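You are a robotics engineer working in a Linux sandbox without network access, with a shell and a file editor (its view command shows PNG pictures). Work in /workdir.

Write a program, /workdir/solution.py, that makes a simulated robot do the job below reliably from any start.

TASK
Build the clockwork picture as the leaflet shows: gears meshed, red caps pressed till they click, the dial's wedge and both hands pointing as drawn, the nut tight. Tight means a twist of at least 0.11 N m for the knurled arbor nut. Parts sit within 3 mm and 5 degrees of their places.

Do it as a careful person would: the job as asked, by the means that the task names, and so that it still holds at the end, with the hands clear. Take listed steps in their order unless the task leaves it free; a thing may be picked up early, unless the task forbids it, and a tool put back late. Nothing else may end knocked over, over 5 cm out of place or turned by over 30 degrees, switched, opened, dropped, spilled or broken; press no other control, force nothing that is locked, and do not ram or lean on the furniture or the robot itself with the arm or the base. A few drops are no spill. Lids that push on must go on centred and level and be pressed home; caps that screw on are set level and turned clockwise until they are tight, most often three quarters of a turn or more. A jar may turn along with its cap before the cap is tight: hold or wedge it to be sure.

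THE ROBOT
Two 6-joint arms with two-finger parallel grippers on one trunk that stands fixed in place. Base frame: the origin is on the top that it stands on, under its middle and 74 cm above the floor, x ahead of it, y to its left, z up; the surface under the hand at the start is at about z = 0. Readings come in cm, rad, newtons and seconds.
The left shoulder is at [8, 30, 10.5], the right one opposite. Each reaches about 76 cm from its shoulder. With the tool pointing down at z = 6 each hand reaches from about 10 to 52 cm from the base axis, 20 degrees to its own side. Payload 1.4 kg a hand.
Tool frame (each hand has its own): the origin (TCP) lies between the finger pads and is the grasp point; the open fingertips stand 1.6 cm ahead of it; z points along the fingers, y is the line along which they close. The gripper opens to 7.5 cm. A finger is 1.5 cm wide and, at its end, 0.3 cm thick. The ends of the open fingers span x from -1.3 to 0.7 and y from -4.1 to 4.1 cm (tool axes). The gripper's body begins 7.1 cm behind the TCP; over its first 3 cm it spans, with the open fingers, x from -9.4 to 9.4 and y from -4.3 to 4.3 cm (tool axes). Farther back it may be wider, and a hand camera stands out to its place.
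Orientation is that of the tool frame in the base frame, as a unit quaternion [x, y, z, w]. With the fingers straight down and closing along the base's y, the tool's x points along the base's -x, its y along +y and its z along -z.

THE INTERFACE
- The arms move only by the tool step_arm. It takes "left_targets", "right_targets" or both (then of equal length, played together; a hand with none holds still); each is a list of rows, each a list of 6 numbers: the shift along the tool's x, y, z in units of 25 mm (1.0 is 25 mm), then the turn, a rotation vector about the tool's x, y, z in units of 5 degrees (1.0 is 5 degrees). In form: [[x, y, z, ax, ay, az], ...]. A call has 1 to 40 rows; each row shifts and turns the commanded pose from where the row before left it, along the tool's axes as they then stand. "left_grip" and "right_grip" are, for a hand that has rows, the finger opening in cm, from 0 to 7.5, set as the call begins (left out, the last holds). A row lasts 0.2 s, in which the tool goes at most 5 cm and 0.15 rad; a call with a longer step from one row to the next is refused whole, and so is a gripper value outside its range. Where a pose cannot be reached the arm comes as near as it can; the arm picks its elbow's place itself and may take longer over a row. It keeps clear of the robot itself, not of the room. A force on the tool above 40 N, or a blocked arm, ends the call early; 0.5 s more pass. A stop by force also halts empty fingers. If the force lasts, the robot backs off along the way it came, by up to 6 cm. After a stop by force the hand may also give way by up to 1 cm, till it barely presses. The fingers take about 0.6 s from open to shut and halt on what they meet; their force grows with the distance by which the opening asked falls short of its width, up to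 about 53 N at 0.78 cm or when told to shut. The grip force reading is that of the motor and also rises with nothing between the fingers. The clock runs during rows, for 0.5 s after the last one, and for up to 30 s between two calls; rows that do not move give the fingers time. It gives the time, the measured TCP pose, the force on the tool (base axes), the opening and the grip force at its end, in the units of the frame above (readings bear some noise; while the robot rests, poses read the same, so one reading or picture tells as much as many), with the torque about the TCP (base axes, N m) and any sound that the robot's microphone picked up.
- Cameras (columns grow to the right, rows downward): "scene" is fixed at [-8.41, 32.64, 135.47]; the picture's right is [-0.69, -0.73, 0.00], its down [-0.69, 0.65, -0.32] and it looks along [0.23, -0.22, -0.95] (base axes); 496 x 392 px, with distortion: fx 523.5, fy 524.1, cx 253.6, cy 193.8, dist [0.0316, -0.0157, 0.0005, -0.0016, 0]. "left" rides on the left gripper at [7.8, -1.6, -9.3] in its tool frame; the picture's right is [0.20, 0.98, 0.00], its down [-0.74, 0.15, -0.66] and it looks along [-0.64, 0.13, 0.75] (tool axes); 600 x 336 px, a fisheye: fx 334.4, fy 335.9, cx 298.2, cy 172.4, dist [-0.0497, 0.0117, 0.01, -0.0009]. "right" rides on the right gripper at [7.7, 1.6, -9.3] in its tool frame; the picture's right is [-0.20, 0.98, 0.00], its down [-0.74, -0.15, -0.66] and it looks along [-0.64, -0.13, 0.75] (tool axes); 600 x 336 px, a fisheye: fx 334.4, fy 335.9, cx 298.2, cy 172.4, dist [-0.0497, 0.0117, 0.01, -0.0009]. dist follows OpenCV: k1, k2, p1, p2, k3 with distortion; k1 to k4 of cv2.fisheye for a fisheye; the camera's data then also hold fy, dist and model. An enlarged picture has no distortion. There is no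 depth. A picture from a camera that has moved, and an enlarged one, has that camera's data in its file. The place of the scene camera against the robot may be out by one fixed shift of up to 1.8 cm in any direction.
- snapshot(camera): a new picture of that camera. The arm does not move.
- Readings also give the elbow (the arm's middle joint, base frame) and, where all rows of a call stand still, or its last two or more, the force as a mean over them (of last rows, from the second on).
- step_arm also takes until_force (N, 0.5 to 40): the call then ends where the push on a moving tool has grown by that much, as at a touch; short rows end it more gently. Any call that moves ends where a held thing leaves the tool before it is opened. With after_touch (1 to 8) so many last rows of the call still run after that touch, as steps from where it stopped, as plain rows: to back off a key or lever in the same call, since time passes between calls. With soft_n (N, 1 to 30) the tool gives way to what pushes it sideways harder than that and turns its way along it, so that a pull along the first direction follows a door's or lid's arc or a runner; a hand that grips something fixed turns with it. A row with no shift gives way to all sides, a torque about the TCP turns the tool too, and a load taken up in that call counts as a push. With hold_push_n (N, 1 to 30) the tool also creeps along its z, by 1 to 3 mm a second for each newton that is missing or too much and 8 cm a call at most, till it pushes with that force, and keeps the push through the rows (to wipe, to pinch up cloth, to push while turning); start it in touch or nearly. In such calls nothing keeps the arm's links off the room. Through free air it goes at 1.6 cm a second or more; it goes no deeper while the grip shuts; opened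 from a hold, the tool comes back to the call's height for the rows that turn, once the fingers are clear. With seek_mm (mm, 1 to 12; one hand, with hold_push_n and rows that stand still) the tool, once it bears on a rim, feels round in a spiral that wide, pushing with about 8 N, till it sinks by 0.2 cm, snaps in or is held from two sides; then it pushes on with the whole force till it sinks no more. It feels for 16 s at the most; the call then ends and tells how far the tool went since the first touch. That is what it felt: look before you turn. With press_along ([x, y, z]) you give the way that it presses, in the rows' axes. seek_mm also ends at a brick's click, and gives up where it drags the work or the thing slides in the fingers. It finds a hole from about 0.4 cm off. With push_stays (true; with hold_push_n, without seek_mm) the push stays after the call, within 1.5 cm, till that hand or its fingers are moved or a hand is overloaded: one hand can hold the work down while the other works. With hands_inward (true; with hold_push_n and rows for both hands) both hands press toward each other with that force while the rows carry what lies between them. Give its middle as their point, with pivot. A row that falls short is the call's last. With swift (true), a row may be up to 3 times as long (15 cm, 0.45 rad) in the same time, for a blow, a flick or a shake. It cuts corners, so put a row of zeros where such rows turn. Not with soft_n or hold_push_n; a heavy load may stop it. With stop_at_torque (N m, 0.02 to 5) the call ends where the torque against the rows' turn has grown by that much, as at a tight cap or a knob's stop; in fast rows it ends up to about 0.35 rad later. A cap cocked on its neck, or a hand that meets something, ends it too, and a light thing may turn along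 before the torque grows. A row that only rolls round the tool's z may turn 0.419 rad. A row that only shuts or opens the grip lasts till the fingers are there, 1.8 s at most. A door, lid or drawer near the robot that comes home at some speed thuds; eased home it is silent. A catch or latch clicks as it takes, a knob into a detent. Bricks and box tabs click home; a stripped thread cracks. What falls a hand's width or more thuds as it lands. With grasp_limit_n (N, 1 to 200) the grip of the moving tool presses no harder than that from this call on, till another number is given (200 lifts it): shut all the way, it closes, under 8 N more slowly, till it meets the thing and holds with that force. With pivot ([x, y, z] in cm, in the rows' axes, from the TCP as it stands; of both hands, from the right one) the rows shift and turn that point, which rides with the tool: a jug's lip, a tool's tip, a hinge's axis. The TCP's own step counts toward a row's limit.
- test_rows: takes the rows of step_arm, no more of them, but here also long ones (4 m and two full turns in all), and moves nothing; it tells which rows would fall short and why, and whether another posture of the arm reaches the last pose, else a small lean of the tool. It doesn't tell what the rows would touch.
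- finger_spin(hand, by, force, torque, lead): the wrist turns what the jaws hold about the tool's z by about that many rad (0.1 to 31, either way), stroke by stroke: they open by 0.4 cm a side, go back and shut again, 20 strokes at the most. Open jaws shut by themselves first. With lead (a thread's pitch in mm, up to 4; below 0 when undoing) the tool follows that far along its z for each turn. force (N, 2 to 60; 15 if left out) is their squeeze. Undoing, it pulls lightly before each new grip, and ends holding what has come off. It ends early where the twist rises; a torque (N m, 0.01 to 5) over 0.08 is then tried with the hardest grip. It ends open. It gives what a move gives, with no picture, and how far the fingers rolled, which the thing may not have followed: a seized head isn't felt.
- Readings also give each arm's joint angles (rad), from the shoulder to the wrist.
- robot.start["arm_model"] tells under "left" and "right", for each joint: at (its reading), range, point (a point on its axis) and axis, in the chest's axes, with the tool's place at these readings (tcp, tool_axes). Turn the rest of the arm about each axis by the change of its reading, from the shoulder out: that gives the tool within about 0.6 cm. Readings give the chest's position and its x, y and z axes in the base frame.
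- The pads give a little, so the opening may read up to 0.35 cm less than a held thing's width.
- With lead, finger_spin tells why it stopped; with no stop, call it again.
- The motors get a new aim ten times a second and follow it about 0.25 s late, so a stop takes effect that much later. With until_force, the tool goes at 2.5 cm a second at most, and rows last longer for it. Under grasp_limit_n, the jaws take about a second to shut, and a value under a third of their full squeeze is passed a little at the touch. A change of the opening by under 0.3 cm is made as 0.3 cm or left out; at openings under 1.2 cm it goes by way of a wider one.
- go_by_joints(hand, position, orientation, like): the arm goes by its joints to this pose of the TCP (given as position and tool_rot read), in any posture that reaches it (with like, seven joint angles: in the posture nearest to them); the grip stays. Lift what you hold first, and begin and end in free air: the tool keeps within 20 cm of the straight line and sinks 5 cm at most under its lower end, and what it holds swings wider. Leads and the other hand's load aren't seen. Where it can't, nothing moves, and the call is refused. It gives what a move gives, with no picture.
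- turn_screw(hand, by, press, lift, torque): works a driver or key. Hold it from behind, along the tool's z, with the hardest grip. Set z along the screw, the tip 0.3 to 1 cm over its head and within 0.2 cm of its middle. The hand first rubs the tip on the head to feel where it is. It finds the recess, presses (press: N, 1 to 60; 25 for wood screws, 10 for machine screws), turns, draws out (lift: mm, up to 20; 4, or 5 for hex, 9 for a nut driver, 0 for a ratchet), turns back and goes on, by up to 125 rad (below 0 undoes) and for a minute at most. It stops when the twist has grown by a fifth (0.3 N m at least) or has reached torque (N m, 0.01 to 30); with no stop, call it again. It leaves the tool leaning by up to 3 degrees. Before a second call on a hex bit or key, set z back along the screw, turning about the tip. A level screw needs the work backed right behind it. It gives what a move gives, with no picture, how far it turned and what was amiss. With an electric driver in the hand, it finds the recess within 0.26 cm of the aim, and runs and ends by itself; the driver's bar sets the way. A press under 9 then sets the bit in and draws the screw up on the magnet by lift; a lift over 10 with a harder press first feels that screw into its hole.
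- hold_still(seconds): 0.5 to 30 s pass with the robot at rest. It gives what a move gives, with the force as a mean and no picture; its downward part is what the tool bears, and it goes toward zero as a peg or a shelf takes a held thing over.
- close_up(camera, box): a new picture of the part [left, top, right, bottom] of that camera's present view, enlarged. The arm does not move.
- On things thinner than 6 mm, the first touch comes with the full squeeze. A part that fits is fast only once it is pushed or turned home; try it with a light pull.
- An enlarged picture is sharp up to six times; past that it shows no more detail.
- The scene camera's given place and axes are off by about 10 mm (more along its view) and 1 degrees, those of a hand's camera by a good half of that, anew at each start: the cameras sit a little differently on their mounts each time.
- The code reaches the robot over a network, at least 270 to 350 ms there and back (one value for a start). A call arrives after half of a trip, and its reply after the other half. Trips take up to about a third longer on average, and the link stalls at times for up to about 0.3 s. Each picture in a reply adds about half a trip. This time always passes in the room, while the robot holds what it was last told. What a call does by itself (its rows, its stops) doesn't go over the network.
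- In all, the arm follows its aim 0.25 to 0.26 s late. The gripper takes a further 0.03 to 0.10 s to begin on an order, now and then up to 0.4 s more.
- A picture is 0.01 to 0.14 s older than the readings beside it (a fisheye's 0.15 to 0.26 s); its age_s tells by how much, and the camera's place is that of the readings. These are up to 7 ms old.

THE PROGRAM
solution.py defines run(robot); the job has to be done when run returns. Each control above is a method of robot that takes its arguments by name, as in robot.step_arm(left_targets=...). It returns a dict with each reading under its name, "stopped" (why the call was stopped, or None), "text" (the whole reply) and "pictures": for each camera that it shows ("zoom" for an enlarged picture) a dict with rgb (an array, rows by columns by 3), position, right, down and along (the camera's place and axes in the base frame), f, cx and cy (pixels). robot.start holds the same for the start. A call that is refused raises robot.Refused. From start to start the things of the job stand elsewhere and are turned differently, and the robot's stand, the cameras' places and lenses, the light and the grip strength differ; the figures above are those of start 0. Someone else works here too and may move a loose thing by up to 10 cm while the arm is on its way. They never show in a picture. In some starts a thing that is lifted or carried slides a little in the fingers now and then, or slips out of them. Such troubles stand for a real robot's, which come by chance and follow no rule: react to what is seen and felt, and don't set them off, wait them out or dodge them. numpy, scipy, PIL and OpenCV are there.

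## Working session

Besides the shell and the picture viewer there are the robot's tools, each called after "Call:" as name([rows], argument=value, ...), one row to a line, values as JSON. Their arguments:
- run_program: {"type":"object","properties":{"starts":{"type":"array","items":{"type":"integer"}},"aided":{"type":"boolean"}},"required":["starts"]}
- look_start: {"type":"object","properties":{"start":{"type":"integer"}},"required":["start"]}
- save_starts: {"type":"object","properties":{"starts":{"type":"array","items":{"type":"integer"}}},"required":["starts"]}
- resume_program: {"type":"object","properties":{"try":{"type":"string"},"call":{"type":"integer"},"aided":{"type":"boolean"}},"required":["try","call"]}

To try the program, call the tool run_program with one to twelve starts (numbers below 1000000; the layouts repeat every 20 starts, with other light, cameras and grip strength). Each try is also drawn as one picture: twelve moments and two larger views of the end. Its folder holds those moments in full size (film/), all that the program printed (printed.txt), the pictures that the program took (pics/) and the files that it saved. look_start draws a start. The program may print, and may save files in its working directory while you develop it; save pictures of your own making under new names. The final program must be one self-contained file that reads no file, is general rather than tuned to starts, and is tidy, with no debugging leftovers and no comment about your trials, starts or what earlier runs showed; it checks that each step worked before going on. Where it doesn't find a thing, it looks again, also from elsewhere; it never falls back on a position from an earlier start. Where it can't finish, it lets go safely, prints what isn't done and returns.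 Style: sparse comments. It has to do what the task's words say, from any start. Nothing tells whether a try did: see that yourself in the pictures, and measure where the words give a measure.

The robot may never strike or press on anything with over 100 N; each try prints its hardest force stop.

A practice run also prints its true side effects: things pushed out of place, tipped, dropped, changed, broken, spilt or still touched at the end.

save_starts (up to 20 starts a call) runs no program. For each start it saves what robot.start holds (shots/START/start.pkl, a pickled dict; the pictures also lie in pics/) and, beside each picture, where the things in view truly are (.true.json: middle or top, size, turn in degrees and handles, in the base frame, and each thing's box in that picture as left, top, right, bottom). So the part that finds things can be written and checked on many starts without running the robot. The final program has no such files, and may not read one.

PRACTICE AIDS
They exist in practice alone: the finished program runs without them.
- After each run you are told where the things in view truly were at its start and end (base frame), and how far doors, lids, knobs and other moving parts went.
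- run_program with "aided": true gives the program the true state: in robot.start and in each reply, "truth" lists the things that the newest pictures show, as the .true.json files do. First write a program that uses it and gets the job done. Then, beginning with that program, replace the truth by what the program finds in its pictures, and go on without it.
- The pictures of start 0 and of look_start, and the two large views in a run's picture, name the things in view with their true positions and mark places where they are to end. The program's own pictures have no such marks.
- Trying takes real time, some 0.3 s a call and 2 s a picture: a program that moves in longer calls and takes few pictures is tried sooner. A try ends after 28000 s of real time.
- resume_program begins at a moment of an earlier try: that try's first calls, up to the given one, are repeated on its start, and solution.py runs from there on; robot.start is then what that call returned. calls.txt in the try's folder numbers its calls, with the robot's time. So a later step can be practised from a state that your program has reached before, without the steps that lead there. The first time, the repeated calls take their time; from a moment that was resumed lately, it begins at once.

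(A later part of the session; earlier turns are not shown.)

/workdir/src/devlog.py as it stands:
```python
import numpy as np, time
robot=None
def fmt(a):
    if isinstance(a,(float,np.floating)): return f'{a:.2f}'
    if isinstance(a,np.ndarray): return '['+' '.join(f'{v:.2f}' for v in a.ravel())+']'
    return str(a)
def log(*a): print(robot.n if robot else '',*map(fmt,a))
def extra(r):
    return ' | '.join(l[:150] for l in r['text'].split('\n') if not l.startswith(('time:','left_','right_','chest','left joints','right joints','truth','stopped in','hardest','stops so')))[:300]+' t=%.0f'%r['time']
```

```bash
cd /workdir && cat src/geo.py src/parts.py src/bench.py
```

```text
import cv2
from devlog import log, extra
import numpy as np
from scipy.spatial import ConvexHull
from scipy.spatial.transform import Rotation

UP = np.array([0.0, 0.0, 1.0])
DOWN = np.diag([-1.0, 1.0, -1.0])
DEG = np.pi / 180
norm = np.linalg.norm


def unit(v):
    return v / (norm(v, axis=-1, keepdims=True) + 1e-12)


def wrap(a, period=2 * np.pi):
    return (a + period / 2) % period - period / 2


def rot(v):
    return cv2.Rodrigues(np.asarray(v, float))[0]


def rotvec(R):
    return Rotation.from_matrix(R).as_rotvec()


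def rot_z(a):
    return rot([0, 0, a])


def angle(a, b):
    return np.arctan2(norm(np.cross(a, b)), a @ b)


def turn_onto(a, b):
    axis = np.cross(a, b)
    if norm(axis) < 1e-9:
        axis = np.cross(a, [0.6, 0.8, 0.0])
    return rot(unit(axis) * angle(a, b))


def frame(R=None, p=(0, 0, 0)):
    T = np.eye(4)
    if R is not None:
        T[:3, :3] = R
    T[:3, 3] = p
    return T


def inv(T):
    return frame(T[:3, :3].T, -T[:3, :3].T @ T[:3, 3])


def apply(T, X):
    return np.asarray(X, float) @ T[:3, :3].T + T[:3, 3]


def shifted(T, d):
    return frame(T[:3, :3], T[:3, 3] + d)


def turned(T, R, about):
    return frame(R @ T[:3, :3], about + R @ (T[:3, 3] - about))


def gap(A, B):
    return norm(A[:3, 3] - B[:3, 3]), norm(rotvec(A[:3, :3].T @ B[:3, :3]))


def heading(v):
    return np.arctan2(v[1], v[0])


def ring(r, n, phase=0.0):
    a = phase + np.arange(n) * 2 * np.pi / n
    return r * np.c_[np.cos(a), np.sin(a)]


def box(w, h, at=(0, 0)):
    return np.array([[-w, -h], [w, -h], [w, h], [-w, h]]) / 2 + at
from fit import *

# Lengths are in cm. The slate's frame lies in its painted face, x toward the arbor's end, y toward 12 o'clock.
SLATE_TOP = 1.6
FACE = (25.8, 15.805)
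AXLES = {"brass": (-8.996, -1.196), "silver": (-4.797, -4.141), "copper": (-1.325, -1.230),
         "black": (2.645, 0.214), "blue": (5.453, -2.313)}
ARBOR = (9.196, 4.300)
PIN_TOP, ARBOR_TOP = 2.44, 3.6
MOSAICS = {
    (-12.150, 7.193): ".x.x.xx...xxxxx x.x.x.xxx..xxx. xx.xxxxxxxxxxxx xx.xxxx..xxxxxx .xxx.xxxxxxxxxx",
    (-3.381, -4.975): "xx.x.xxx ..xxx... xx.xxxx.",
    (5.387, -2.129): "..x.x.xxxx .xxxxxxxxx xxxx.xxx.. xxxxxxxxxx x.xx.xxxx. xx..xx.xxx ...xxxx.xx",
}
LIGHTER = unit(np.ones(3))
GREENER = unit(np.array([-1.0, 1.0, 0.0]))
TIP = 1.6


def slate_shape(detailed):
    shape = Shape()
    shape.outline(box(*FACE), 0, step=0.2, colour=GREENER, wall=False, trim=0.1)
    if not detailed:
        return shape.done()
    for (x, y), pattern in MOSAICS.items():
        for j, row in enumerate(pattern.split()):
            for i in (i for i, mark in enumerate(row) if mark == "x"):
                shape.outline(box(0.489, 0.503, (x + 0.6965 * i, y - 0.7126 * j)), 0, step=0.5, colour=LIGHTER,
                              wall=False)
    layers = [(box(0.8, 0.8, ARBOR), 2.5), (ring(0.25, 20) + ARBOR, ARBOR_TOP)]
    shape.corners(box(0.8, 0.8, ARBOR), 0.1, 2.5, step=0.2)
    for at in map(np.array, AXLES.values()):
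        shape.circle(0.7, 0.075, at, step=0.2)
        shape.barrel(0.4, 0.2, 1.6, at)
        shape.barrel(0.25, 1.8, 2.3, at)
        layers += [(ring(0.4, 20) + at, 1.6), (ring(0.25, 20) + at, 2.4)]
    shape.solid(layers, 13)
    return shape.done()


def finger_shape(opening):
    shape = Shape()
    for s in (-1, 1):
        y = s * opening / 2
        shape.line([0.55, y, TIP], [-0.57, y, TIP], 0.06)
        shape.line([-0.57, y, TIP], [-1.83, y - 0.035 * s, -0.4], 0.1)
        shape.line([0.60, y + 0.303 * s, 1.5], [0.53, y + 0.69 * s, -0.5], 0.08)
        shape.line([0.52, y + 0.752 * s, -0.9], [0.45, y + 1.62 * s, -2.9], 0.12)
    return shape.done()


def finger_hulls(side):
    """One finger, with its inner face in the plane y = 0, as two convex pieces."""
    levels = [(TIP, -0.57, 0.32), (-0.9, -2.2, 0.78), (-7.2, -7.0, 3.6)]
    slices = [[(x, y * side, z) for x in (back, 0.6) for y in (0, thick)] for z, back, thick in levels]
    return [hull(np.array(a + b)) for a, b in zip(slices, slices[1:])]


FINGERS = {side: finger_hulls(side) for side in (-1, 1)}
PALM = prism(box(11.0, 13.0, (-3.5, 0)), -25.0, -6.8)


class Kind:
    """A sort of part, with its origin in the middle of its underside.

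    The fingertips take it at height tip, where it is width wide; its looks repeat after a turn by period.
    """

    def __init__(self, name, shape, solids, colour, radius, height, width, tip, period):
        self.name, self.shape, self.solids, self.colour = name, shape.done(), solids, colour
        self.radius, self.height, self.width, self.tip, self.period = radius, height, width, tip, period
        self.large = width > 3 or height > 1.5
        self.pointed = period > np.pi


def gear(name, teeth, colour, spoked=False):
    flank = [(0.15 * teeth + r, w) for r, w in ((-0.353, 0.251), (-0.132, 0.234), (0.038, 0.192), (0.256, 0.068))]
    tooth = np.array([(np.sqrt(r * r - w * w), s * w) for s in (-1, 1) for r, w in flank[::-s]])
    poly = np.vstack([tooth @ rot_z(2 * np.pi * k / teeth)[:2, :2].T for k in range(teeth)])
    radius, rim = flank[-1][0], 0.15 * teeth - 0.79
    shape = Shape()
    shape.outline(poly, 0.6, step=0.15)
    shape.outline(poly, 0, face=-1, step=0.3)
    shape.circle(0.9, 1.6, step=0.08)
    shape.circle(0.425, 1.6, hole=True, step=0.08)
    shape.barrel(0.9, 0.6, 1.6)
    if spoked:
        shape.circle(rim, 0.6, hole=True, step=0.2)
    shape.solid([(poly, 0.6)] + [(ring(rim, 40), 0)] * spoked + [(ring(0.9, 40), 1.6)], radius)
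    solids = [prism(ring(radius + 0.1, 12), 0, 0.6), prism(ring(0.95, 8), 0.6, 1.6)]
    return Kind(name + " gear", shape, solids, colour, radius, 1.6, 1.8, 0.78, 2 * np.pi / teeth)


def cap():
    shape = Shape()
    shape.lathe([(0, 0), (0.797, 0), (0.797, 1.1), (0.5, 1.318), (0, 1.395)])
    shape.circle(0.28, 0, face=-1, hole=True, step=0.06)
    return Kind("cap", shape, [prism(ring(0.85, 8), 0, 1.35)], "red", 0.8, 1.4, 1.6, 0.25, 0)


def dial():
    shape = Shape()
    shape.circle(2.88, 0.915, step=0.15)
    shape.circle(2.9, 0, face=-1, step=0.2)
    shape.barrel(2.9, 0, 0.9)
    shape.outline(box(0.87, 0.87)[::-1], 0.915, trim=0.05)
    for k in range(1, 12):
        mark = box(0.13, 0.4, (0, 2.5)) if k % 3 else box(0.25, 0.65, (0, 2.376))
        shape.outline(mark @ rot_z(k * np.pi / 6)[:2, :2].T, 0.915, step=0.14, colour=-LIGHTER, wall=False)
    wedge = np.array([[0, 1.78], [0.433, 2.69], [-0.433, 2.69]])
    shape.outline(wedge, 0.915, step=0.05, colour=-LIGHTER, wall=False, trim=0.05)
    shape.solid([(ring(2.9, 60), 0.9)], 2.9)
    return Kind("dial", shape, [prism(ring(3.0, 12), 0, 0.9)], "pale", 2.9, 0.9, 5.8, 0.2, 2 * np.pi)


def hand(name, colour, flank):
    blade = np.array([(s * x, y) for s in (1, -1) for x, y in flank[::s]])
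    shape = Shape()
    shape.circle(0.88, 0.91, step=0.08)
    shape.circle(0.9, 0, face=-1, step=0.08)
    shape.barrel(0.9, 0, 0.88)
    shape.outline(box(0.878, 0.878)[::-1], 0.91, step=0.07, trim=0.04)
    shape.outline(blade, 0.213, step=0.08)
    shape.outline(blade, 0.01, face=-1, step=0.1)
    shape.solid([(blade, 0.21), (ring(0.93, 60), 0.86)], 2.8)
    solids = [prism(ring(0.95, 8), 0, 0.9), prism(blade, 0, 0.22)]
    return Kind(name, shape, solids, colour, flank[-1][1], 0.9, 1.8, 0.25, 2 * np.pi)


def nut():
    poly = ring(1.25, 12, np.pi / 12)
    shape = Shape()
    shape.outline(poly, 1.2, step=0.1)
    shape.outline(poly, 0.3, face=-1, step=0.1)
    shape.corners(poly, 0.3, 1.2, step=0.25)
    shape.circle(0.28, 1.2, hole=True, step=0.06)
    shape.solid([(poly, 1.2)], 1.25)
    return Kind("nut", shape, [prism(poly, 0, 1.2)], "yellow", 1.25, 1.2, 2.41, 0.32, np.pi / 6)


SLATE, SLATE_BORDER = slate_shape(True), slate_shape(False)
GEARS = {"brass": gear("brass", 22, "yellow", True), "silver": gear("silver", 12, "pale"),
         "copper": gear("copper", 18, "copper", True), "black": gear("black", 10, "dark"),
         "blue": gear("blue", 15, "blue")}
CAP, DIAL, NUT = cap(), dial(), nut()
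HOUR = hand("hour hand", "dark", [(0.244, 0.88), (0.516, 1.5), (0.01, 2.3)])
MINUTE = hand("minute hand", "blue", [(0.208, 0.88), (0.266, 1.8), (0.01, 2.755)])
KINDS = [*GEARS.values(), CAP, DIAL, HOUR, MINUTE, NUT]
from search import *

GOOD = 0.55
CARRY_HEIGHT, EMPTY_HEIGHT = 8.6, 10.5
WALL_DISTANCE = 64.0
SLATE_BOX = [110, 10, 490, 250]


class Part:
    def __init__(self, kind, pose):
        self.kind, self.pose = kind, pose
        self.in_hand = None

    @property
    def middle(self):
        return apply(self.pose, [0, 0, self.kind.height / 2])

    @property
    def tilt(self):
        return angle(self.pose[:3, 2], UP)


class Bench:
    """What is known of the table: the slate, the loose parts, the fitted parts and the free places."""

    def __init__(self, robot):
        self.left, self.right = self.arms = Arm(robot, "left"), Arm(robot, "right")
        self.slate = None
        self.loose, self.fitted, self.floor = [], [], {}
        self.doubt = np.diag([(1.3 * DEG) ** 2] * 12 + [0.0] * 3)

    def learn(self, arm, seen):
        """A Kalman step on the joints' offsets and the slate's place, from the slate as a camera sees it."""
        found = arm.eye @ seen
        if self.slate is None or gap(found, self.slate)[0] > 1.5 or gap(found, self.slate)[1] > 8 * DEG:
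            self.slate = frame(rot_z(heading(found[:3, 0])), [*found[:2, 3], SLATE_TOP])
            self.doubt[12:, 12:] += np.diag([9, 9, 0.02])
        self.doubt += np.diag([(0.05 * DEG) ** 2] * 12 + [1e-3, 1e-3, 1e-6])
        state = np.r_[self.left.offsets, self.right.offsets, self.slate[:2, 3], heading(self.slate[:3, 0])]
        first = 6 * self.arms.index(arm)

        def miss(x):
            sighted = frame(rot_z(x[14]), [*x[12:14], SLATE_TOP]) @ inv(arm.mount @ seen)
            modelled = arm.corrected(x[first:first + 6])
            return np.r_[sighted[:3, 3] - modelled[:3, 3], rotvec(sighted[:3, :3] @ modelled[:3, :3].T)]

        error = miss(state)
        J = np.array([miss(state + step) - error for step in 1e-4 * np.eye(15)]).T / 1e-4
        gain = self.doubt @ J.T @ np.linalg.inv(J @ self.doubt @ J.T + np.diag([0.2] * 3 + [0.5 * DEG] * 3) ** 2)
        state -= gain @ error
        self.doubt -= gain @ J @ self.doubt
        log("learn", arm.side, error[:3], error[3:] / DEG, "->", miss(state)[:3], miss(state)[3:] / DEG, state[first:first + 6] / DEG, state[12:14], state[14] / DEG)
        self.slate = frame(rot_z(state[14]), [*state[12:14], SLATE_TOP])
        for each, offsets in zip(self.arms, (state[:6], state[6:12])):
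            each.offsets, each.tool = offsets, each.corrected(offsets)

    def cover(self, arm, slate=None, but=None, load=True):
        """What stands in the camera's way."""
        to_camera = inv(arm.eye)
        slate = to_camera @ self.slate if slate is None else slate
        poses = [(slate @ p.pose, p) for p in self.fitted] + [(to_camera @ p.pose, p) for p in self.loose]
        return screen(arm.solids(load) + [(T, piece) for T, p in poses if p is not but and norm(T[:3, 3]) < 35
                                          for piece in p.kind.solids])

    def sight(self, arm, last=None):
        """The slate's pose as this arm's camera has it from where it is."""
        view = arm.picture(SLATE_BOX)
        T = inv(arm.eye) @ (self.slate if last is None else last)
        hidden = self.cover(arm, T)
        found = fit([view], SLATE, T, (5, 3, 2, 2), hidden, limit=900)
        if last is None or found.score < 0.7:
            seeds = [view.edge_map(T[2, 3]).search(SLATE, shifted(T, [0, 0, d]), 2, hidden) for d in (-0.5, 0, 0.5)]
            for seed in sorted(seeds, key=lambda f: -f.score)[:2]:
                other = fit([view], SLATE, seed.T, (9, 6, 4, 3, 2, 2), self.cover(arm, seed.T), limit=900)
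                found = max(found, other, key=lambda f: f.score)
        log("sight", found.score, found.count, gap(found.T, T)[0])
        if found.score < GOOD or found.count < 40:
            found = Overview(arm).slate()
            log("sight wide", found.score, found.count)
            if found.score < 0.5 or found.count < 40:
                raise Setback("the slate is not where it was")
            last = None
        if last is None:
            self.learn(arm, found.T)
        return arm.eye @ found.T

    def stand_back(self, arm, height=13.0):
        way = 1 if arm is self.left else -1
        if abs(arm.chain.polar(arm.tool)[1] - way * 0.3) > 0.1 or arm.tool[2, 3] < height - 1:
            arm.travel(arm.chain.pose(21, way * 0.3, height), height=EMPTY_HEIGHT)

    def make_way(self, arm):
        self.stand_back(self.right if arm is self.left else self.left)

    def find_slate(self, arm):
        """Looks at the slate from several sides, which also shows how the arm's joints are out."""
        way, sightings = 1 if arm is self.left else -1, 0
        self.make_way(arm)
        for radius, azimuth, height, roll in ((24, -45, 16, 0), (29, -25, 12, -70), (27, -62, 12, 45),
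                                              (22, -65, 16, 0), (22, -20, 16, 0), (22, 15, 16, 0)):
            arm.travel(arm.chain.pose(radius, way * azimuth * DEG, height, way * roll * DEG), height=EMPTY_HEIGHT,
                       grip=0 if arm.measured else 7.5)
            if not arm.measured:
                arm.measured = arm.find_fingers()
                arm.grip(0)
            picture = Overview(arm)
            found = picture.slate()
            log("slate", found.score, found.count)
            if arm.measured and found.score > 0.5 and found.count > 120:
                self.learn(arm, found.T)
                sightings += 1
            if sightings == 3:
                return
        if not sightings:
            raise Setback("the slate was not found")

    def on_slate(self, points, margin=0.0):
        return (np.abs(apply(inv(self.slate), points)[..., :2]) < np.array([13.5, 8.5]) + margin).all(-1)

    def everything(self):
        return self.loose + [Part(p.kind, self.slate @ p.pose) for p in self.fitted]

    def missing(self, kind):
        return sum(p.kind is kind for p in self.loose + self.fitted) < (len(AXLES) if kind is CAP else 1)

    def remember(self, kind, pose):
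        part = Part(kind, pose)
        self.loose = [p for p in self.loose
                      if p.kind is not kind or kind is CAP and norm(p.middle - part.middle) > 1.5] + [part]
        return part

    def is_fitted(self, part):
        return any(p.kind is part.kind and norm(apply(self.slate, p.middle) - part.middle) < 1.2 for p in self.fitted)

    def identify(self, arm, picture, kind, spot):
        """The part of this kind that lies near the spot, if there is one."""
        found = Fit(None)
        if kind.large:
            found = locate(picture.view, kind, picture.eye, spot, 1.5, picture.hidden)
            log("wide", kind.name, spot, found.score, found.count)
            if found.score < 0.37:
                return None
            spot = Part(kind, picture.eye @ found.T).middle
        if found.score < 0.68:
            view = arm.zoom(apply(inv(picture.eye), spot), kind.radius + 1)
            found = locate(view, kind, picture.eye, spot, 0.8, picture.hidden)
        part = Part(kind, picture.eye @ found.T)
        log("scan", kind.name, spot, found.score, found.count, part.pose[:3, 3], part.tilt / DEG)
        return part if found.score > GOOD and found.count > 35 and not self.is_fitted(part) else None

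    def scan(self, arm, kinds, thorough, tried):
        """Takes a wide picture and looks closely at each place where one of these parts may lie."""
        picture = Overview(arm)
        self.floor.update(picture.floor())
        eye = picture.eye[:3, 3]
        proposals = [(kind, spot) for kind in kinds for spot in picture.spots(
            kind, kind.colour, 0.25 if thorough else 0.4 if kind.large else 0.55)[:8 if kind is CAP else 4]]
        proposals += [(kind, spot) for kind in kinds if thorough or kind.large
                      for spot in picture.spots(kind, "busy", 0.35)[:6]]
        for kind, spot in proposals:
            if self.on_slate(spot, -0.5):
                spot = eye + (spot - eye) * (eye[2] - 2.5) / (eye[2] - spot[2])
            known = any(norm((p.middle - spot)[:2]) < (p.kind.radius if p.kind.large and not (
                kind is CAP and self.on_slate(spot)) else 1.3) for p in self.everything())
            distance = min(norm(spot - a.chain.base) for a in self.arms)
            if known or not (self.missing(kind) or kind is CAP) or not 11 < distance < 54 or norm(spot) < 10:
                continue
            if self.on_slate(spot) and not thorough or sum(k is kind and norm(p - spot) < 1.5 for k, p in tried) > 1:
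                continue
            part = self.identify(arm, picture, kind, spot)
            if part:
                self.remember(kind, part.pose)
            elif not picture.hidden(apply(inv(picture.eye), spot + ring(kind.radius, 6) @ np.eye(2, 3))).any():
                tried.append((kind, spot))

    @property
    def wall(self):
        """The y beyond which the room's side wall may stand."""
        return self.slate[1, 3] - WALL_DISTANCE

    def watch(self, arm, radius, azimuth, roll):
        """Brings the camera over the table, short of the wall."""
        azimuth = max(azimuth, np.arcsin(np.clip((self.wall + 12 - arm.chain.base[1]) / radius, -1, 1)))
        arm.travel(arm.chain.pose(radius, azimuth, 14, roll), height=EMPTY_HEIGHT, grip=0)

    def survey(self, arm, kinds, roll=90, shift=0, thorough=False):
        way, tried = 1 if arm is self.left else -1, []
        self.make_way(arm)
        for azimuth in np.arange(-55, 70, 28) + shift:
            self.watch(arm, 28 if roll else 24, way * azimuth * DEG, way * roll * DEG)
            self.scan(arm, kinds, thorough, tried)
            if any(p.kind in kinds for p in self.loose) if thorough else azimuth > 0 and not any(map(self.missing, kinds)):
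                return
            if arm.tool[1, 3] < self.wall + 13:
                return

    def hunt(self, kind, near=None):
        """Finds a loose part of this kind: round the place where it was last, then all over the table."""
        def found():
            return [p for p in self.loose if p.kind is kind]

        arms = self.arms if kind in GEARS.values() else self.arms[::-1]
        if near is not None:
            arm = min(self.arms, key=lambda a: norm(near - a.chain.base))
            radius, azimuth, tried = norm((near - arm.chain.base)[:2]), heading(near - arm.chain.base), []
            self.make_way(arm)
            for side in (-1, 1, 0):
                if not found():
                    at = np.clip(radius, 20, 31) if side else np.clip(radius - 7, 16, 25)
                    self.watch(arm, at, azimuth - side * 9 / at, side * 80 * DEG)
                    self.scan(arm, [kind], True, tried)
        for roll, shift in ((90, 12), (0, -5), (-90, 30)):
            for arm in arms:
                if not found():
                    self.survey(arm, [kind], roll, shift, True)
        if not found():
            raise Setback(f"no loose {kind.name} was found")
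```

```bash
cd /workdir && cat src/fit.py src/search.py; cat stub.py tape.py pics.py src/devlog.py
```

```text
from geo import *


class Shape:
    """Edges of a rigid thing in its own frame, and a height map that says what hides them."""

    def __init__(self):
        self.rows, self.soft, self.cones = [], [], []
        self.heights = None

    def outline(self, poly, z, face=1, step=0.12, colour=(0, 0, 0), wall=True, trim=0.0):
        """Edge of a level face. The polygon runs anticlockwise round the material."""
        for a, b in zip(poly, np.roll(poly, -1, axis=0)):
            length = norm(b - a)
            t = (b - a) / length
            n = max(1, round((length - 2 * trim) / step))
            side = [t[1], -t[0], 0] if wall else [0, 0, face]
            for s in trim + (np.arange(n) + 0.5) / n * (length - 2 * trim):
                self.rows.append([*(a + s * t), z, *t, 0, 0, 0, face, *side, *colour])

    def circle(self, r, z, at=(0, 0), face=1, hole=False, step=0.12):
        way = -1 if hole else 1
        for d in ring(1, max(12, round(2 * np.pi * r / step))):
            side = [0, 0, face] if hole else [*d, 0]
            self.rows.append([*(at + r * d), z, -way * d[1], way * d[0], 0, 0, 0, face, *side, 0, 0, 0])

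    def lathe(self, profile, step=0.07):
        """A convex body of revolution, given as (radius, height) from the bottom's middle to the top's."""
        profile = np.array(profile, float)
        along = unit(np.diff(profile, axis=0))
        for (r, z), s, t in zip(profile[1:-1], along, along[1:]):
            for d in ring(1, max(12, round(2 * np.pi * r / step))):
                row = [*(r * d), z, -d[1], d[0], 0, *(s[1] * d), -s[0], *(t[1] * d), -t[0], 0, 0, 0]
                (self.rows if s @ t < 0.8 else self.soft).append(row)
        self.cones += [(np.zeros(2), *a, *b) for a, b in zip(profile, profile[1:]) if b[1] > a[1] + 0.01]

    def barrel(self, r, z0, z1, at=(0, 0)):
        self.cones.append((np.array(at, float), r, z0, r, z1))

    def corners(self, poly, z0, z1, step=0.15):
        for before, a, after in zip(np.roll(poly, 1, axis=0), poly, np.roll(poly, -1, axis=0)):
            s, t = unit(a - before), unit(after - a)
            for z in np.arange(z0 + step, z1 - step / 2, step):
                self.rows.append([*a, z, 0, 0, 1, s[1], -s[0], 0, t[1], -t[0], 0, 0, 0, 0])

    def line(self, a, b, step=0.12):
        a, b = np.array(a, float), np.array(b, float)
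        n = max(1, round(norm(b - a) / step))
        for s in (np.arange(n) + 0.5) / n:
            self.rows.append([*(a + s * (b - a)), *unit(b - a), 1, 0, 0, 0, 0, -1, 0, 0, 0])

    def solid(self, layers, radius):
        self.span, self.cell = radius + 0.2, 0.02
        n = int(2 * self.span / self.cell)
        self.heights = np.full((n, n), -9, np.float32)
        for poly, z in layers:
            cv2.fillPoly(self.heights, [np.round((poly + self.span) / self.cell * 16).astype(np.int32)], z, shift=4)
        self.heights = cv2.erode(self.heights, np.ones((5, 5), np.uint8))
        self.top = max(z for _, z in layers)

    def done(self):
        self.rows, self.soft = np.array(self.rows, float), np.array(self.soft, float).reshape(-1, 15)
        return self

    def hides(self, X, eye):
        if self.heights is None or eye[2] < self.top:
            return np.zeros(len(X), bool)
        ray = (eye - X) / np.maximum(eye[2] - X[:, 2:], 1e-3)
        rise = np.maximum(self.top - X[:, 2:], 0) * np.linspace(0.05, 1, 14)
        Q = X[:, None] + ray[:, None] * rise[..., None]
        ij = np.clip(((Q[..., :2] + self.span) / self.cell + 0.5).astype(int), 0, len(self.heights) - 1)
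        return (self.heights[ij[..., 1], ij[..., 0]] > Q[..., 2] + 0.02).any(axis=1)

    def visible(self, T):
        """Points, tangents and colour steps of the edges that a camera sees, with T the thing in its frame."""
        eye = inv(T)[:3, 3]
        facing = [[(e[:, k:k + 3] * unit(eye - e[:, :3])).sum(1) for k in (6, 9)] for e in (self.rows, self.soft)]
        e = np.vstack([self.rows[np.maximum(*facing[0]) > 0.08], self.soft[np.multiply(*facing[1]) < 0]])
        X, D, C = [e[:, :3]], [e[:, 3:6]], [e[:, 12:]]
        for at, r0, z0, r1, z1 in self.cones:
            d = eye[:2] - at
            cosine = (r0 + (r1 - r0) / (z1 - z0) * (eye[2] - z0)) / (norm(d) + 1e-9)
            n = round(np.hypot(r1 - r0, z1 - z0) / 0.08)
            for way in (-1, 1) if abs(cosine) < 0.97 and n else ():
                a = heading(d) + way * np.arccos(cosine)
                ends = np.array([[at[0] + r * np.cos(a), at[1] + r * np.sin(a), z] for r, z in ((r0, z0), (r1, z1))])
                X.append(ends[0] + (np.arange(n)[:, None] + 0.5) / n * (ends[1] - ends[0]))
                D.append(np.tile(way * unit(ends[1] - ends[0]), (n, 1)))
                C.append(np.zeros((n, 3)))
        X, D, C = np.vstack(X), np.vstack(D), np.vstack(C)
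        keep = ~self.hides(X, eye)
        return X[keep], D[keep], C[keep]


def hull(points):
    return np.unique(ConvexHull(points).equations.round(4), axis=0)


def prism(poly, z0, z1):
    return hull(np.vstack([np.c_[poly, np.full(len(poly), z)] for z in (z0, z1)]))


def screen(solids):
    """A test for points in the camera frame that lie behind any of the (pose, hull) solids."""
    planes = [np.c_[eq[:, :3] @ T[:3, :3].T, eq[:, 3] - eq[:, :3] @ T[:3, :3].T @ T[:3, 3] - 0.06] for T, eq in solids]

    def hidden(P):
        out = np.zeros(len(P), bool)
        for eq in planes:
            rate = P @ eq[:, :3].T
            t = -eq[:, 3] / np.where(rate == 0, 1e-9, rate)
            out |= np.where(rate < 0, t, 0).max(axis=1) < np.minimum(np.where(rate < 0, 1, t).min(axis=1), 1)
        return out

    return hidden


class View:
    """An enlarged picture, which is a plain pinhole image."""

    def __init__(self, picture):
        self.rgb = picture["rgb"]
        self.f = picture["f"]
        self.c = np.array([picture["cx"], picture["cy"]]) - 0.5
        self.size = np.array(self.rgb.shape[1::-1])
        raw = self.rgb.astype(np.float32)
        self.fine = cv2.GaussianBlur(raw, (0, 0), 0.8)
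        self.coarse = cv2.GaussianBlur(raw, (0, 0), 1.6)
        self.maps = {}
        self.grain = max(0.25, 1.5 * float(np.median(np.abs(np.diff(self.fine[::3], axis=1)))))

    def edge_map(self, depth, cell=0.07):
        shrink = max(1, round(cell * self.f / depth))
        if shrink not in self.maps:
            self.maps[shrink] = EdgeMap(self, shrink)
        return self.maps[shrink]

    def project(self, X):
        return X[..., :2] / np.maximum(X[..., 2:], 0.3) * self.f + self.c

    def ray(self, uv):
        xy = (np.asarray(uv, float) - self.c) / self.f
        return np.concatenate([xy, np.ones_like(xy[..., :1])], axis=-1)

    def inside(self, uv, margin=3):
        return ((uv > margin) & (uv < self.size - 1 - margin)).all(axis=-1)

    def sample(self, uv, image=None):
        flat = uv.reshape(len(uv), -1, 2).astype(np.float32)
        got = cv2.remap(self.fine if image is None else image, flat, None, cv2.INTER_LINEAR,
                        borderMode=cv2.BORDER_REPLICATE)
        return got.reshape(uv.shape[:-1] + got.shape[2:])

    def edges(self, uv, n, reach, colour):
        """The three strongest edges across each model edge: their offsets in pixels and their weights."""
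        stride = 1.0 if reach <= 9 else 2.0
        s = np.arange(-int(reach / stride) - 2, int(reach / stride) + 3) * stride
        along = np.c_[-n[:, 1], n[:, 0]][:, None, None] * (np.array([-1.5, 0, 1.5]) * stride)[:, None]
        strip = self.sample((uv[:, None] + s[:, None] * n[:, None])[:, :, None] + along,
                            self.fine if stride == 1 else self.coarse)
        profile = strip.mean(axis=2)
        g = (profile[:, 2:] - profile[:, :-2]) / 2
        sideways = norm(strip[:, 1:-1, 2] - strip[:, 1:-1, 0], axis=2) / 3
        size = norm(g, axis=2)
        strength = np.where(colour.any(axis=1)[:, None], -(g * colour[:, None]).sum(2), size)
        a, b, c = strength[:, :-2], strength[:, 1:-1], strength[:, 2:]
        peak = (b > a) & (b >= c) & (b > 1.5 * self.grain) & (sideways[:, 1:-1] < 0.7 * size[:, 1:-1])
        where = s[2:-2] + stride * 0.5 * (a - c) / np.minimum(a - 2 * b + c, -1e-6)
        floor = 3 * self.grain + 0.012 * profile[:, 2:-2].sum(2) / 3
        nearby = cv2.dilate(b, np.ones((1, 9), np.uint8))
        weight = np.where(peak, b * b / (b * b + floor * floor + np.maximum(nearby * nearby - 2 * b * b, 0)), 0)
        best = np.argsort(-np.where(peak, b, 0), axis=1)[:, :3]
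        return np.take_along_axis(where, best, 1), np.take_along_axis(weight, best, 1)


class Fit:
    def __init__(self, T, score=0.0, count=0, info=None):
        self.T, self.score, self.count, self.info = T, score, count, info


def model_edges(view, shape, T, hidden, limit):
    X, D, C = shape.visible(T)
    P = apply(T, X)
    uv = view.project(P)
    keep = view.inside(uv) & (P[:, 2] > 2)
    if hidden is not None:
        keep[keep] = ~hidden(P[keep])
    keep = np.flatnonzero(keep)
    if len(keep) > limit:
        keep = keep[np.linspace(0, len(keep) - 1, limit).astype(int)]
    X, P, uv = X[keep], P[keep], uv[keep]
    t = unit(view.project(P + 0.01 * D[keep] @ T[:3, :3].T) - uv)
    return X, uv, np.c_[-t[:, 1], t[:, 0]], C[keep]


def fit(views, shape, T, reaches=(12, 6, 3, 2), hidden=None, prior=None, limit=500):
    """Refines the pose T of a shape in the camera frame by drawing its edges onto those of the pictures.

    prior is (pose, 6 x 6 stiffness) over shifts and turns along the camera's axes.
    """
    result = Fit(T)
    for reach in reaches:
        parts = []
        for view in views:
            X, uv, n, colour = model_edges(view, shape, T, hidden, limit)
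            if len(X) > 5:
                offsets, weights = view.edges(uv, n, max(reach, 3), colour)
                parts.append((X, n, ((uv - view.c) * n).sum(1)[:, None] + offsets, weights, np.full(len(X), view.f)))
        if not parts:
            return Fit(T)
        X, n, seen, weights, f = (np.concatenate(a) for a in zip(*parts))
        rows = np.arange(len(X))
        for sigma in reach * np.array([0.7, 0.5, 0.35, 0.3]):
            P = apply(T, X)
            xy = P[:, :2] / P[:, 2:]
            miss = seen - (f * (xy * n).sum(1))[:, None]
            pull = weights / (1 + (miss / sigma) ** 2) ** 2
            pick = pull.argmax(axis=1)
            w, r = pull[rows, pick] / max(1.0, sigma) ** 2, miss[rows, pick]
            grad = np.c_[n, -(xy * n).sum(1)] * (f / P[:, 2])[:, None]
            J = np.c_[grad, np.cross(P - T[:3, 3], grad)]
            info = J.T @ (J * w[:, None])
            H, g = info + np.diag([3.0, 3, 3, 10, 10, 10]), J.T @ (w * r)
            if prior is not None:
                off = np.r_[prior[0][:3, 3] - T[:3, 3], rotvec(prior[0][:3, :3] @ T[:3, :3].T)]
                H, g = H + prior[1], g + prior[1] @ off
            d = np.linalg.solve(H, g)
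            T = frame(rot(d[3:]) @ T[:3, :3], T[:3, 3] + d[:3])
        match = (weights * np.exp(-0.5 * (miss / max(0.9, 0.3 * reach)) ** 2)).max(axis=1)
        result = Fit(T, match.mean(), match.sum(), info)
    return result


class EdgeMap:
    """How strongly each place of a picture looks like an edge of each of 12 directions."""

    def __init__(self, view, shrink):
        self.view, self.shrink = view, shrink
        small = cv2.resize(view.fine, None, fx=1 / shrink, fy=1 / shrink, interpolation=cv2.INTER_AREA)
        gx, gy = (cv2.Sobel(small, cv2.CV_32F, a, 1 - a, scale=0.125) for a in (1, 0))
        xx, yy, xy = (gx * gx).sum(2), (gy * gy).sum(2), (gx * gy).sum(2)
        total = xx + yy + (2 + 2 * view.grain + 0.035 * small.mean(2)) ** 2
        maps = []
        for a in np.arange(12) * 2 * np.pi / 12:
            m = np.maximum(((xx - yy) * np.float32(np.cos(a)) + 2 * xy * np.float32(np.sin(a))) / total, 0)
            maps.append(cv2.GaussianBlur(m * m, (0, 0), 0.7))
        self.maps, self.windows = np.array(maps), {}

    def search(self, shape, T, radius, hidden=None):
        """Slides a posed shape across the picture by up to radius (cm); gives the best score and pose."""
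        X, uv, n, _ = model_edges(self.view, shape, T, hidden, 160)
        if len(X) < 12:
            return Fit(T)
        depth = apply(T, X)[:, 2].mean()
        reach = 4 * int(np.ceil(radius * self.view.f / depth / self.shrink / 4))
        if reach not in self.windows:
            padded = np.pad(self.maps, ((0, 0), (reach, reach + 1), (reach, reach + 1)))
            self.windows[reach] = np.lib.stride_tricks.sliding_window_view(padded, (2 * reach + 1,) * 2, (1, 2))
        at = np.round((uv + 0.5) / self.shrink - 0.5).astype(int)
        k = np.round(np.arctan2(n[:, 1], n[:, 0]) / np.pi * 12).astype(int) % 12
        score = self.windows[reach][k, at[:, 1], at[:, 0]].mean(axis=0)
        i, j = np.unravel_index(score.argmax(), score.shape)
        d = np.array([j - reach, i - reach, 0]) * self.shrink * depth / self.view.f
        return Fit(shifted(T, d), score[i, j], len(X))
from arm import *

CELL = 0.125


def ramp(x, low, high):
    return np.clip((x - low) / (high - low), 0, 1)


def disc(radius):
    n = int(radius / CELL)
    return (np.hypot(*np.mgrid[-n:n + 1, -n:n + 1]) <= radius / CELL).astype(np.float32)


class Overview:
    """A wide picture laid flat on the table, with maps of the colours that mark the parts."""

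    def __init__(self, arm, height=1.2):
        self.view, self.eye, self.hidden = arm.picture(WIDE), arm.eye, screen(arm.solids())
        middle, steps = self.eye[:2, 3] + 14 * unit(self.eye[:2, 2]), np.arange(-30, 30, CELL)
        self.grid = np.stack(np.broadcast_arrays(middle[0] + steps[None], middle[1] + steps[:, None], height), -1)
        P = apply(inv(self.eye), self.grid)
        uv = self.view.project(P)
        covered = self.hidden(P[2::4, 2::4].reshape(-1, 3)).reshape(len(steps) // 4, -1)
        covered = cv2.resize(cv2.dilate(covered.astype(np.uint8), np.ones((3, 3), np.uint8)), P.shape[1::-1]) > 0
        self.seen = self.view.inside(uv) & (P[..., 2] > 5) & ~covered
        self.near = self.seen & arm.sees(P) & (norm(P, axis=-1) < 40)
        rgb = self.view.sample(uv) + 4
        sample = rgb[self.seen][::11]
        warmth = np.log(sample[:, 0] / sample[:, 2])
        grey = (warmth > -0.1) & (sample[:, 1] > 0.6 * np.median(sample[:, 1]))
        grey &= warmth <= np.quantile(warmth[grey], 0.3)
        white = np.median(sample[grey] / sample[grey][:, 1:2], axis=0)
        r, g, b = np.moveaxis(rgb / white ** 0.8, -1, 0)
        small = cv2.resize(np.clip(rgb.max(-1), 0, 255).astype(np.uint8), None, fx=0.25, fy=0.25)
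        level = rgb.max(-1) / (cv2.resize(cv2.medianBlur(small, 17), P.shape[1::-1]) + 1.0)
        redness, yellowness = (r - g) / (r + g), (g - b) / (g + b)
        cue = {"red": ramp(redness, 0.25, 0.4) * ramp(-yellowness, -0.3, -0.18),
               "copper": ramp(redness, 0.13, 0.22) * ramp(yellowness, 0.08, 0.18),
               "yellow": ramp(yellowness, 0.27, 0.42) * ramp(-redness, -0.27, -0.2),
               "blue": ramp((b - r) / (b + r), 0.05, 0.2) * ramp((b - g) / (b + g), 0.0, 0.05),
               "green": ramp(-redness, 0.06, 0.14) * ramp(yellowness, -0.06, -0.02)}
        plain = 1 - np.max(list(cue.values()), axis=0)
        cue["dark"] = ramp(-level, -0.68, -0.5) * plain
        gx, gy = (cv2.Sobel(rgb, cv2.CV_32F, a, 1 - a, scale=0.125) for a in (1, 0))
        tensor = np.dstack([(gx * gx).sum(2), (gy * gy).sum(2), (gx * gy).sum(2)])
        tensor /= tensor[..., :1] + tensor[..., 1:2] + (3 + 0.06 * rgb.mean(2, keepdims=True)) ** 2
        self.edgy = tensor[..., 0] + tensor[..., 1] > 0.35
        xx, yy, xy = np.moveaxis(cv2.GaussianBlur(tensor * self.seen[..., None], (0, 0), 0.6 / CELL), -1, 0)
        busy = (xx + yy) / 2 - np.hypot((xx - yy) / 2, xy)
        cue["busy"] = ramp(busy, 0.015, 0.05)
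        cue["pale"] = cue["busy"] * ramp(level, 0.55, 0.7) * plain * ramp(-yellowness, -0.16, -0.08)
        self.cue = {name: (m * self.seen).astype(np.float32) for name, m in cue.items()}

    def spots(self, kind, colour, least):
        """Places that stand out from their surroundings as this kind of part would, the best first."""
        radius = kind.radius if kind.large else kind.width / 2
        inner, near, outer = disc(radius), disc(1.15 * radius + 0.5), disc(1.4 * radius + 1.3)
        outer -= np.pad(near, (len(outer) - len(near)) // 2)
        inner = np.pad(inner, (len(outer) - len(inner)) // 2)
        score = cv2.filter2D(self.cue[colour], -1, inner / inner.sum() - 1.5 * outer / outer.sum())
        peaks = np.argwhere((score > least) & (score >= cv2.dilate(score, np.ones((13, 13), np.uint8))) & self.near)
        out = []
        for i, j in sorted(peaks, key=lambda ij: -score[tuple(ij)]):
            if all(norm(self.grid[i, j] - p) > 2 * radius for p in out):
                out.append(self.grid[i, j])
        return out

    def floor(self):
        """For each square centimetre in view: how far the surface round it is plain, or -1 if it is cloth."""
        cloth = cv2.blur(self.cue["yellow"] + self.cue["blue"], (9, 9)) > 0.4
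        room = cv2.distanceTransform((self.seen & ~self.edgy & ~cloth).astype(np.uint8), cv2.DIST_L2, 3) * CELL
        whole = cv2.distanceTransform(self.seen.astype(np.uint8), cv2.DIST_L2, 3) * CELL > 2
        room, take = np.where(cloth, -1, room)[::4, ::4], (self.near & whole)[::4, ::4]
        return dict(zip(map(tuple, self.grid[::4, ::4][take, :2].round().astype(int).tolist()), room[take]))

    def slate(self):
        """The best fit of the slate, in the camera frame."""
        vote = cv2.resize(1.7 * self.cue["green"] - 0.7 * self.seen.astype(np.float32), None, fx=0.25, fy=0.25,
                          interpolation=cv2.INTER_AREA)
        guesses = []
        for yaw in np.arange(0, np.pi, 6 * DEG):
            stencil = np.zeros((71, 71), np.float32)
            corners = box(*FACE) @ rot_z(yaw)[:2, :2].T / (4 * CELL) + 35
            cv2.fillPoly(stencil, [np.round(corners * 16).astype(np.int32)], 1, shift=4)
            score = cv2.filter2D(vote, -1, stencil / stencil.sum(), borderType=cv2.BORDER_CONSTANT)
            i, j = np.unravel_index(score.argmax(), score.shape)
            guesses.append((score[i, j], frame(rot_z(yaw), [*self.grid[4 * i + 2, 4 * j + 2, :2], SLATE_TOP])))
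        best = Fit(np.eye(4))
        for score, guess in sorted(guesses, key=lambda g: -g[0])[:6]:
            if score > 0.25 and best.score < 0.6:
                T = inv(self.eye) @ guess
                prior = T, np.diag([1, 1, 1, 300, 300, 300])
                T = fit([self.view], SLATE_BORDER, T, (40, 30, 16, 8, 4), self.hidden, prior).T
                for turn in (0, np.pi):
                    found = fit([self.view], SLATE, T @ frame(rot_z(turn)), (4, 3, 2), self.hidden, limit=900)
                    best = max(best, found, key=lambda f: f.score)
        return best


def postures(kind):
    """The ways that a part may lie, as groups of rotations, the likeliest group first."""
    def leaning(tilt, n):
        return [rot([*axis, 0]) for axis in ring(tilt * DEG, n)]

    if kind is CAP:
        return [[np.eye(3), DOWN] + leaning(22, 6) + leaning(90, 16) + leaning(150, 8)]
    step = 15 * DEG if kind.period > np.pi and kind is not DIAL else min(0.26 / kind.radius, kind.period / 3)
    yaws = [rot_z(a) for a in np.arange(0, kind.period, step)]
    tilts = [leaning(9, 6), leaning(17, 10)] if kind.large else [leaning(17, 6), leaning(32, 10)]
    return [[tilt @ yaw for tilt in group for yaw in yaws] for group in [[np.eye(3)]] + tilts]


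def refine(view, kind, seeds, hidden, keep, prior=None):
    pixel = view.f / seeds[0].T[2, 3]
    reaches = np.maximum(pixel * np.array([0.16, 0.1, 0.06, 0.04, 0.025]), [4, 3, 3, 2, 2])
    seeds = sorted(seeds, key=lambda f: -f.score)[:keep]
    return max((fit([view], kind.shape, seed.T, reaches, hidden, prior) for seed in seeds), key=lambda f: f.score)


def locate(view, kind, eye, middle, radius, hidden, sure=0.62):
    """The best fit, in the camera frame, of a part that lies anyhow near the given point."""
    P = apply(inv(eye), middle)
    edges, best = view.edge_map(P[2]), Fit(frame(p=P))
    depths = (-0.9, 0, 0.9) if kind.large and kind is not DIAL else (0,)
    for group in postures(kind):
        seeds = [edges.search(kind.shape, frame(R, P + d * unit(P) - R[:, 2] * kind.height / 2), radius, hidden)
                 for R in eye[:3, :3].T @ np.array(group) for d in depths]
        found = refine(view, kind, seeds, hidden, 6 if kind is CAP else 4)
        if abs((eye @ found.T)[2, 3] - middle[2]) < 3:
            best = max(best, found, key=lambda f: f.score)
        if best.score > sure:
            break
    return best


def track(view, kind, T, radius, hidden, prior=None):
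    """The best fit of a part that lies nearly at the pose T of the camera frame."""
    edges = view.edge_map(T[2, 3])
    seeds = [edges.search(kind.shape, shifted(T, d * unit(T[:3, 3])), radius, hidden) for d in (-0.3, 0, 0.3)]
    return max(refine(view, kind, seeds, hidden, 1, prior), refine(view, kind, [Fit(T)], hidden, 1, prior),
               key=lambda f: f.score)
import sys,os; sys.path[:0]=['/workdir','/workdir/src']
from tape import Tape
import devlog
from job import *
def run(robot):
    sys.stdout=open('log.txt','w',buffering=1)
    devlog.robot=robot=Tape(robot)
    mode=int(os.getcwd().split('start')[-1].split('_')[0])//1000
    Job(robot).run({1:KINDS[:5],2:[CAP],3:KINDS[6:],4:[NUT]}.get(mode,KINDS))
import pickle,time,sys,cv2,numpy as np
def pack(r):
    r=dict(r)
    if 'pictures' in r: r['pictures']={k:{**p,'rgb':cv2.imencode('.png',p['rgb'],[cv2.IMWRITE_PNG_COMPRESSION,1])[1]} for k,p in r['pictures'].items()}
    return r
def unpack(r):
    r=dict(r)
    if 'pictures' in r: r['pictures']={k:{**p,'rgb':cv2.imdecode(p['rgb'],cv2.IMREAD_COLOR)} for k,p in r['pictures'].items()}
    return r
class Tape:
    def __init__(s,robot):
        s.robot=robot; s.start=robot.start; s.Refused=robot.Refused; s.f=open('tape.pkl','wb'); s.n=0; s.last=robot.start; s.truth=robot.start.get('truth')
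        pickle.dump(('start',{},pack(s.start)),s.f)
    def __getattr__(s,name):
        def call(**kw):
            try: r=getattr(s.robot,name)(**kw)
            except s.Refused as e:
                pickle.dump((name,kw,{'refused':str(e)}),s.f); s.n+=1; raise
            s.n+=1; s.last=r; s.truth=r.get('truth',s.truth); pickle.dump((name,kw,pack(r)),s.f); s.f.flush(); return r
        return call
def read(run):
    import glob
    out=[]
    with open(glob.glob(f'/workdir/runs/{run}*/tape.pkl')[0] if '_' not in run else f'/workdir/runs/{run}/tape.pkl','rb') as f:
        while True:
            try: out.append(pickle.load(f))
            except (EOFError,pickle.UnpicklingError): return out
class Done(BaseException): pass
class Replay:
    class Refused(Exception): pass
    def __init__(s,run,stop=10**9):
        s.calls=read(run); s.start=unpack(s.calls[0][2]); s.n=0; s.stop=stop; s.truth=s.start.get('truth'); s.last=s.start
    def __getattr__(s,name):
        def call(**kw):
            s.n+=1
            if s.n>=len(s.calls) or s.n>s.stop: raise Done('end')
            if s.calls[s.n][0]!=name: raise Done(f'diverged at {s.n}: {name} vs {s.calls[s.n][0]}')
            r=s.calls[s.n][2]
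            if 'refused' in r: raise s.Refused(r['refused'])
            s.last=r; s.truth=r.get('truth',s.truth); return unpack(r)
        return call
import sys; sys.path[:0]=['/workdir','/workdir/src']
from tape import *
from mont import mont
ims=[];cache={}
for a in sys.argv[3:]:
    run,ns=a.split(':')
    if run not in cache: cache={run:read(run)}
    for n in ns.split(','):
        r=unpack(cache[run][int(n)][2]); im=r['pictures']['zoom']['rgb'][...,::-1].copy()
        cv2.putText(im,run+':'+n,(5,20),0,.6,(0,0,255),2); ims.append(im)
mont(ims,int(sys.argv[1]),'v/a.png',float(sys.argv[2]))
import numpy as np, time
robot=None
def fmt(a):
    if isinstance(a,(float,np.floating)): return f'{a:.2f}'
    if isinstance(a,np.ndarray): return '['+' '.join(f'{v:.2f}' for v in a.ravel())+']'
    return str(a)
def log(*a): print(robot.n if robot else '',*map(fmt,a))
def extra(r):
    return ' | '.join(l[:150] for l in r['text'].split('\n') if not l.startswith(('time:','left_','right_','chest','left joints','right joints','truth','stopped in','hardest','stops so')))[:300]+' t=%.0f'%r['time']
```

```bash
cd /workdir && ls runs | tail -15; grep -v '   step' runs/012_start1009/log.txt | awk '/===== blue/{f=1} f' | cut -c1-220 | head -70
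```

```text
010_start1
010_start3
011_start0
012_start1001
012_start1007
012_start1009
012_start2000
012_start2003
012_start2004
012_start2005
012_start3000
012_start3001
012_start3008
012_start3012
012_start3017
133 ===== blue gear
133 choose blue gear [(112, 'l', False), (52, 'l', True)]
135 look blue gear 0.89 319.18 [10.64 41.67 1.01] [-0.15 0.72 0.41] 0.42
135 choose blue gear [(80, 'l', False), (21, 'l', True)]
137 look blue gear 0.89 305.65 [10.52 41.69 0.90] [-0.12 0.02 -0.11] 0.12
139 grasp miss [0.89 -0.22 -1.84] 3.16
139 SETBACK the fingers do not get round the blue gear
139 choose blue gear [(66, 'l', False), (6, 'l', True)]
141 look blue gear 0.90 330.14 [10.67 41.74 1.01] [0.15 0.05 0.11] 0.33
141 choose blue gear [(83, 'l', False), (23, 'l', True)]
143 look blue gear 0.88 309.80 [10.63 41.63 1.03] [-0.03 -0.11 0.02] 0.29
145 grasp miss [-0.05 -0.97 -0.99] 2.64
145 SETBACK the fingers do not get round the blue gear
145 choose blue gear [(77, 'l', False), (18, 'l', True)]
147 look blue gear 0.90 330.68 [10.69 41.73 1.01] [0.06 0.10 -0.02] 0.37
147 choose blue gear [(86, 'l', False), (26, 'l', True)]
149 look blue gear 0.88 310.28 [10.57 41.66 0.99] [-0.13 -0.07 -0.02] 0.07
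151 grasp miss [-0.04 -0.89 -1.06] 2.08
151 SETBACK the fingers do not get round the blue gear
151 choose blue gear [(71, 'l', False), (11, 'l', True)]
153 look blue gear 0.90 324.90 [10.86 42.01 1.01] [0.29 0.35 0.03] 0.40
153 choose blue gear [(74, 'l', False), (14, 'l', True)]
155 look blue gear 0.85 298.57 [10.80 41.94 1.02] [-0.06 -0.07 0.00] 0.31
156 grasp miss [-0.05 -0.19 -0.06] 0.30
159 load blue gear 0.83 211.06 [-0.03 -0.00 2.36] d [-0.09 -0.00 -0.08] [-0.25 -0.10 -0.12] axis [-0.10 -0.25]
161 sight 0.89 482.14 0.10
161 learn left [0.11 0.01 -0.01] [0.08 0.17 -0.00] -> [0.08 0.01 -0.01] [0.06 0.14 -0.00] [-0.04 0.41 0.44 3.53 3.57 -0.44] [30.24 7.08] -173.61
162 load blue gear 0.81 205.62 [0.02 0.00 2.36] d [0.06 0.00 -0.00] [0.05 -0.27 4.74] axis [0.19 -0.19]
162 off [0.02 -0.09 4.16] [0.25 0.58 -4.49]
164 sight 0.89 488.71 0.05
165 load blue gear 0.81 204.92 [0.02 -0.00 2.36] d [0.00 -0.00 -0.00] [0.01 -0.00 0.04] axis [0.20 -0.18]
165 off [-0.14 0.08 2.87] [-0.11 -0.21 -0.53]
167 sight 0.88 492.43 0.07
168 load blue gear 0.79 201.03 [0.02 -0.00 2.36] d [0.00 -0.00 -0.00] [0.00 -0.00 0.03] axis [0.20 -0.18]
168 off [0.05 0.01 2.69] [-0.18 -0.39 -0.21]
168 off [0.05 0.01 2.69] [-0.18 -0.39 -0.21]
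169 off [-0.17 -0.01 1.65] [0.16 0.30 0.17]
170 sight 0.87 462.35 0.04
171 load blue gear 0.84 212.40 [0.02 -0.00 2.36] d [0.00 -0.00 -0.00] [-0.00 0.01 0.03] axis [0.19 -0.18]
171 off [-0.18 -0.01 1.68] [0.13 0.43 0.11]
171 PECK blue gear 0 [-0.18 -0.01 1.68] [-0.16 0.09 0.00] 
171 off [-0.18 -0.01 1.68] [0.13 0.43 0.11]
172 off [0.03 -0.07 1.67] [0.12 0.45 0.25]
173 sight 0.87 468.94 0.04
174 load blue gear 0.83 210.86 [0.03 -0.00 2.36] d [0.00 -0.00 -0.00] [0.02 -0.02 0.04] axis [0.22 -0.16]
174 off [0.06 -0.10 1.67] [0.11 0.33 0.15]
174 PECK blue gear 1 [0.06 -0.10 1.67] [0.09 0.07 -0.00] 
175 off [0.11 0.26 1.25] [-2.61 0.80 -0.85]
176 sight 0.86 432.65 0.29
177 load blue gear 0.82 208.09 [0.02 -0.00 2.36] d [-0.00 0.00 -0.00] [0.00 -0.10 0.20] axis [0.32 -0.16]
177 off [0.03 0.02 1.28] [-2.97 0.85 -0.77]
177 PECK blue gear 2 [0.03 0.02 1.28] [0.02 -0.03 -0.00] 
177 off [0.03 0.02 1.28] [-2.97 0.85 -0.77]
178 off [-0.00 0.02 0.01] [-0.27 -0.01 0.49]
179 sight 0.87 402.28 0.03
180 load blue gear 0.78 198.31 [0.02 0.00 2.36] d [-0.00 0.00 0.01] [-0.05 -0.02 0.03] axis [0.34 -0.20]
180 off [-0.00 0.04 0.01] [-0.29 0.01 0.38]
180 PECK blue gear 3 [-0.00 0.04 0.01] [-0.02 -0.04 -0.00] 
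183 sight 0.76 481.74 0.12
184 inspect blue gear 0.86 281.79 [-0.02 -0.03 0.00] [0.01 -0.09 -1.71]
```

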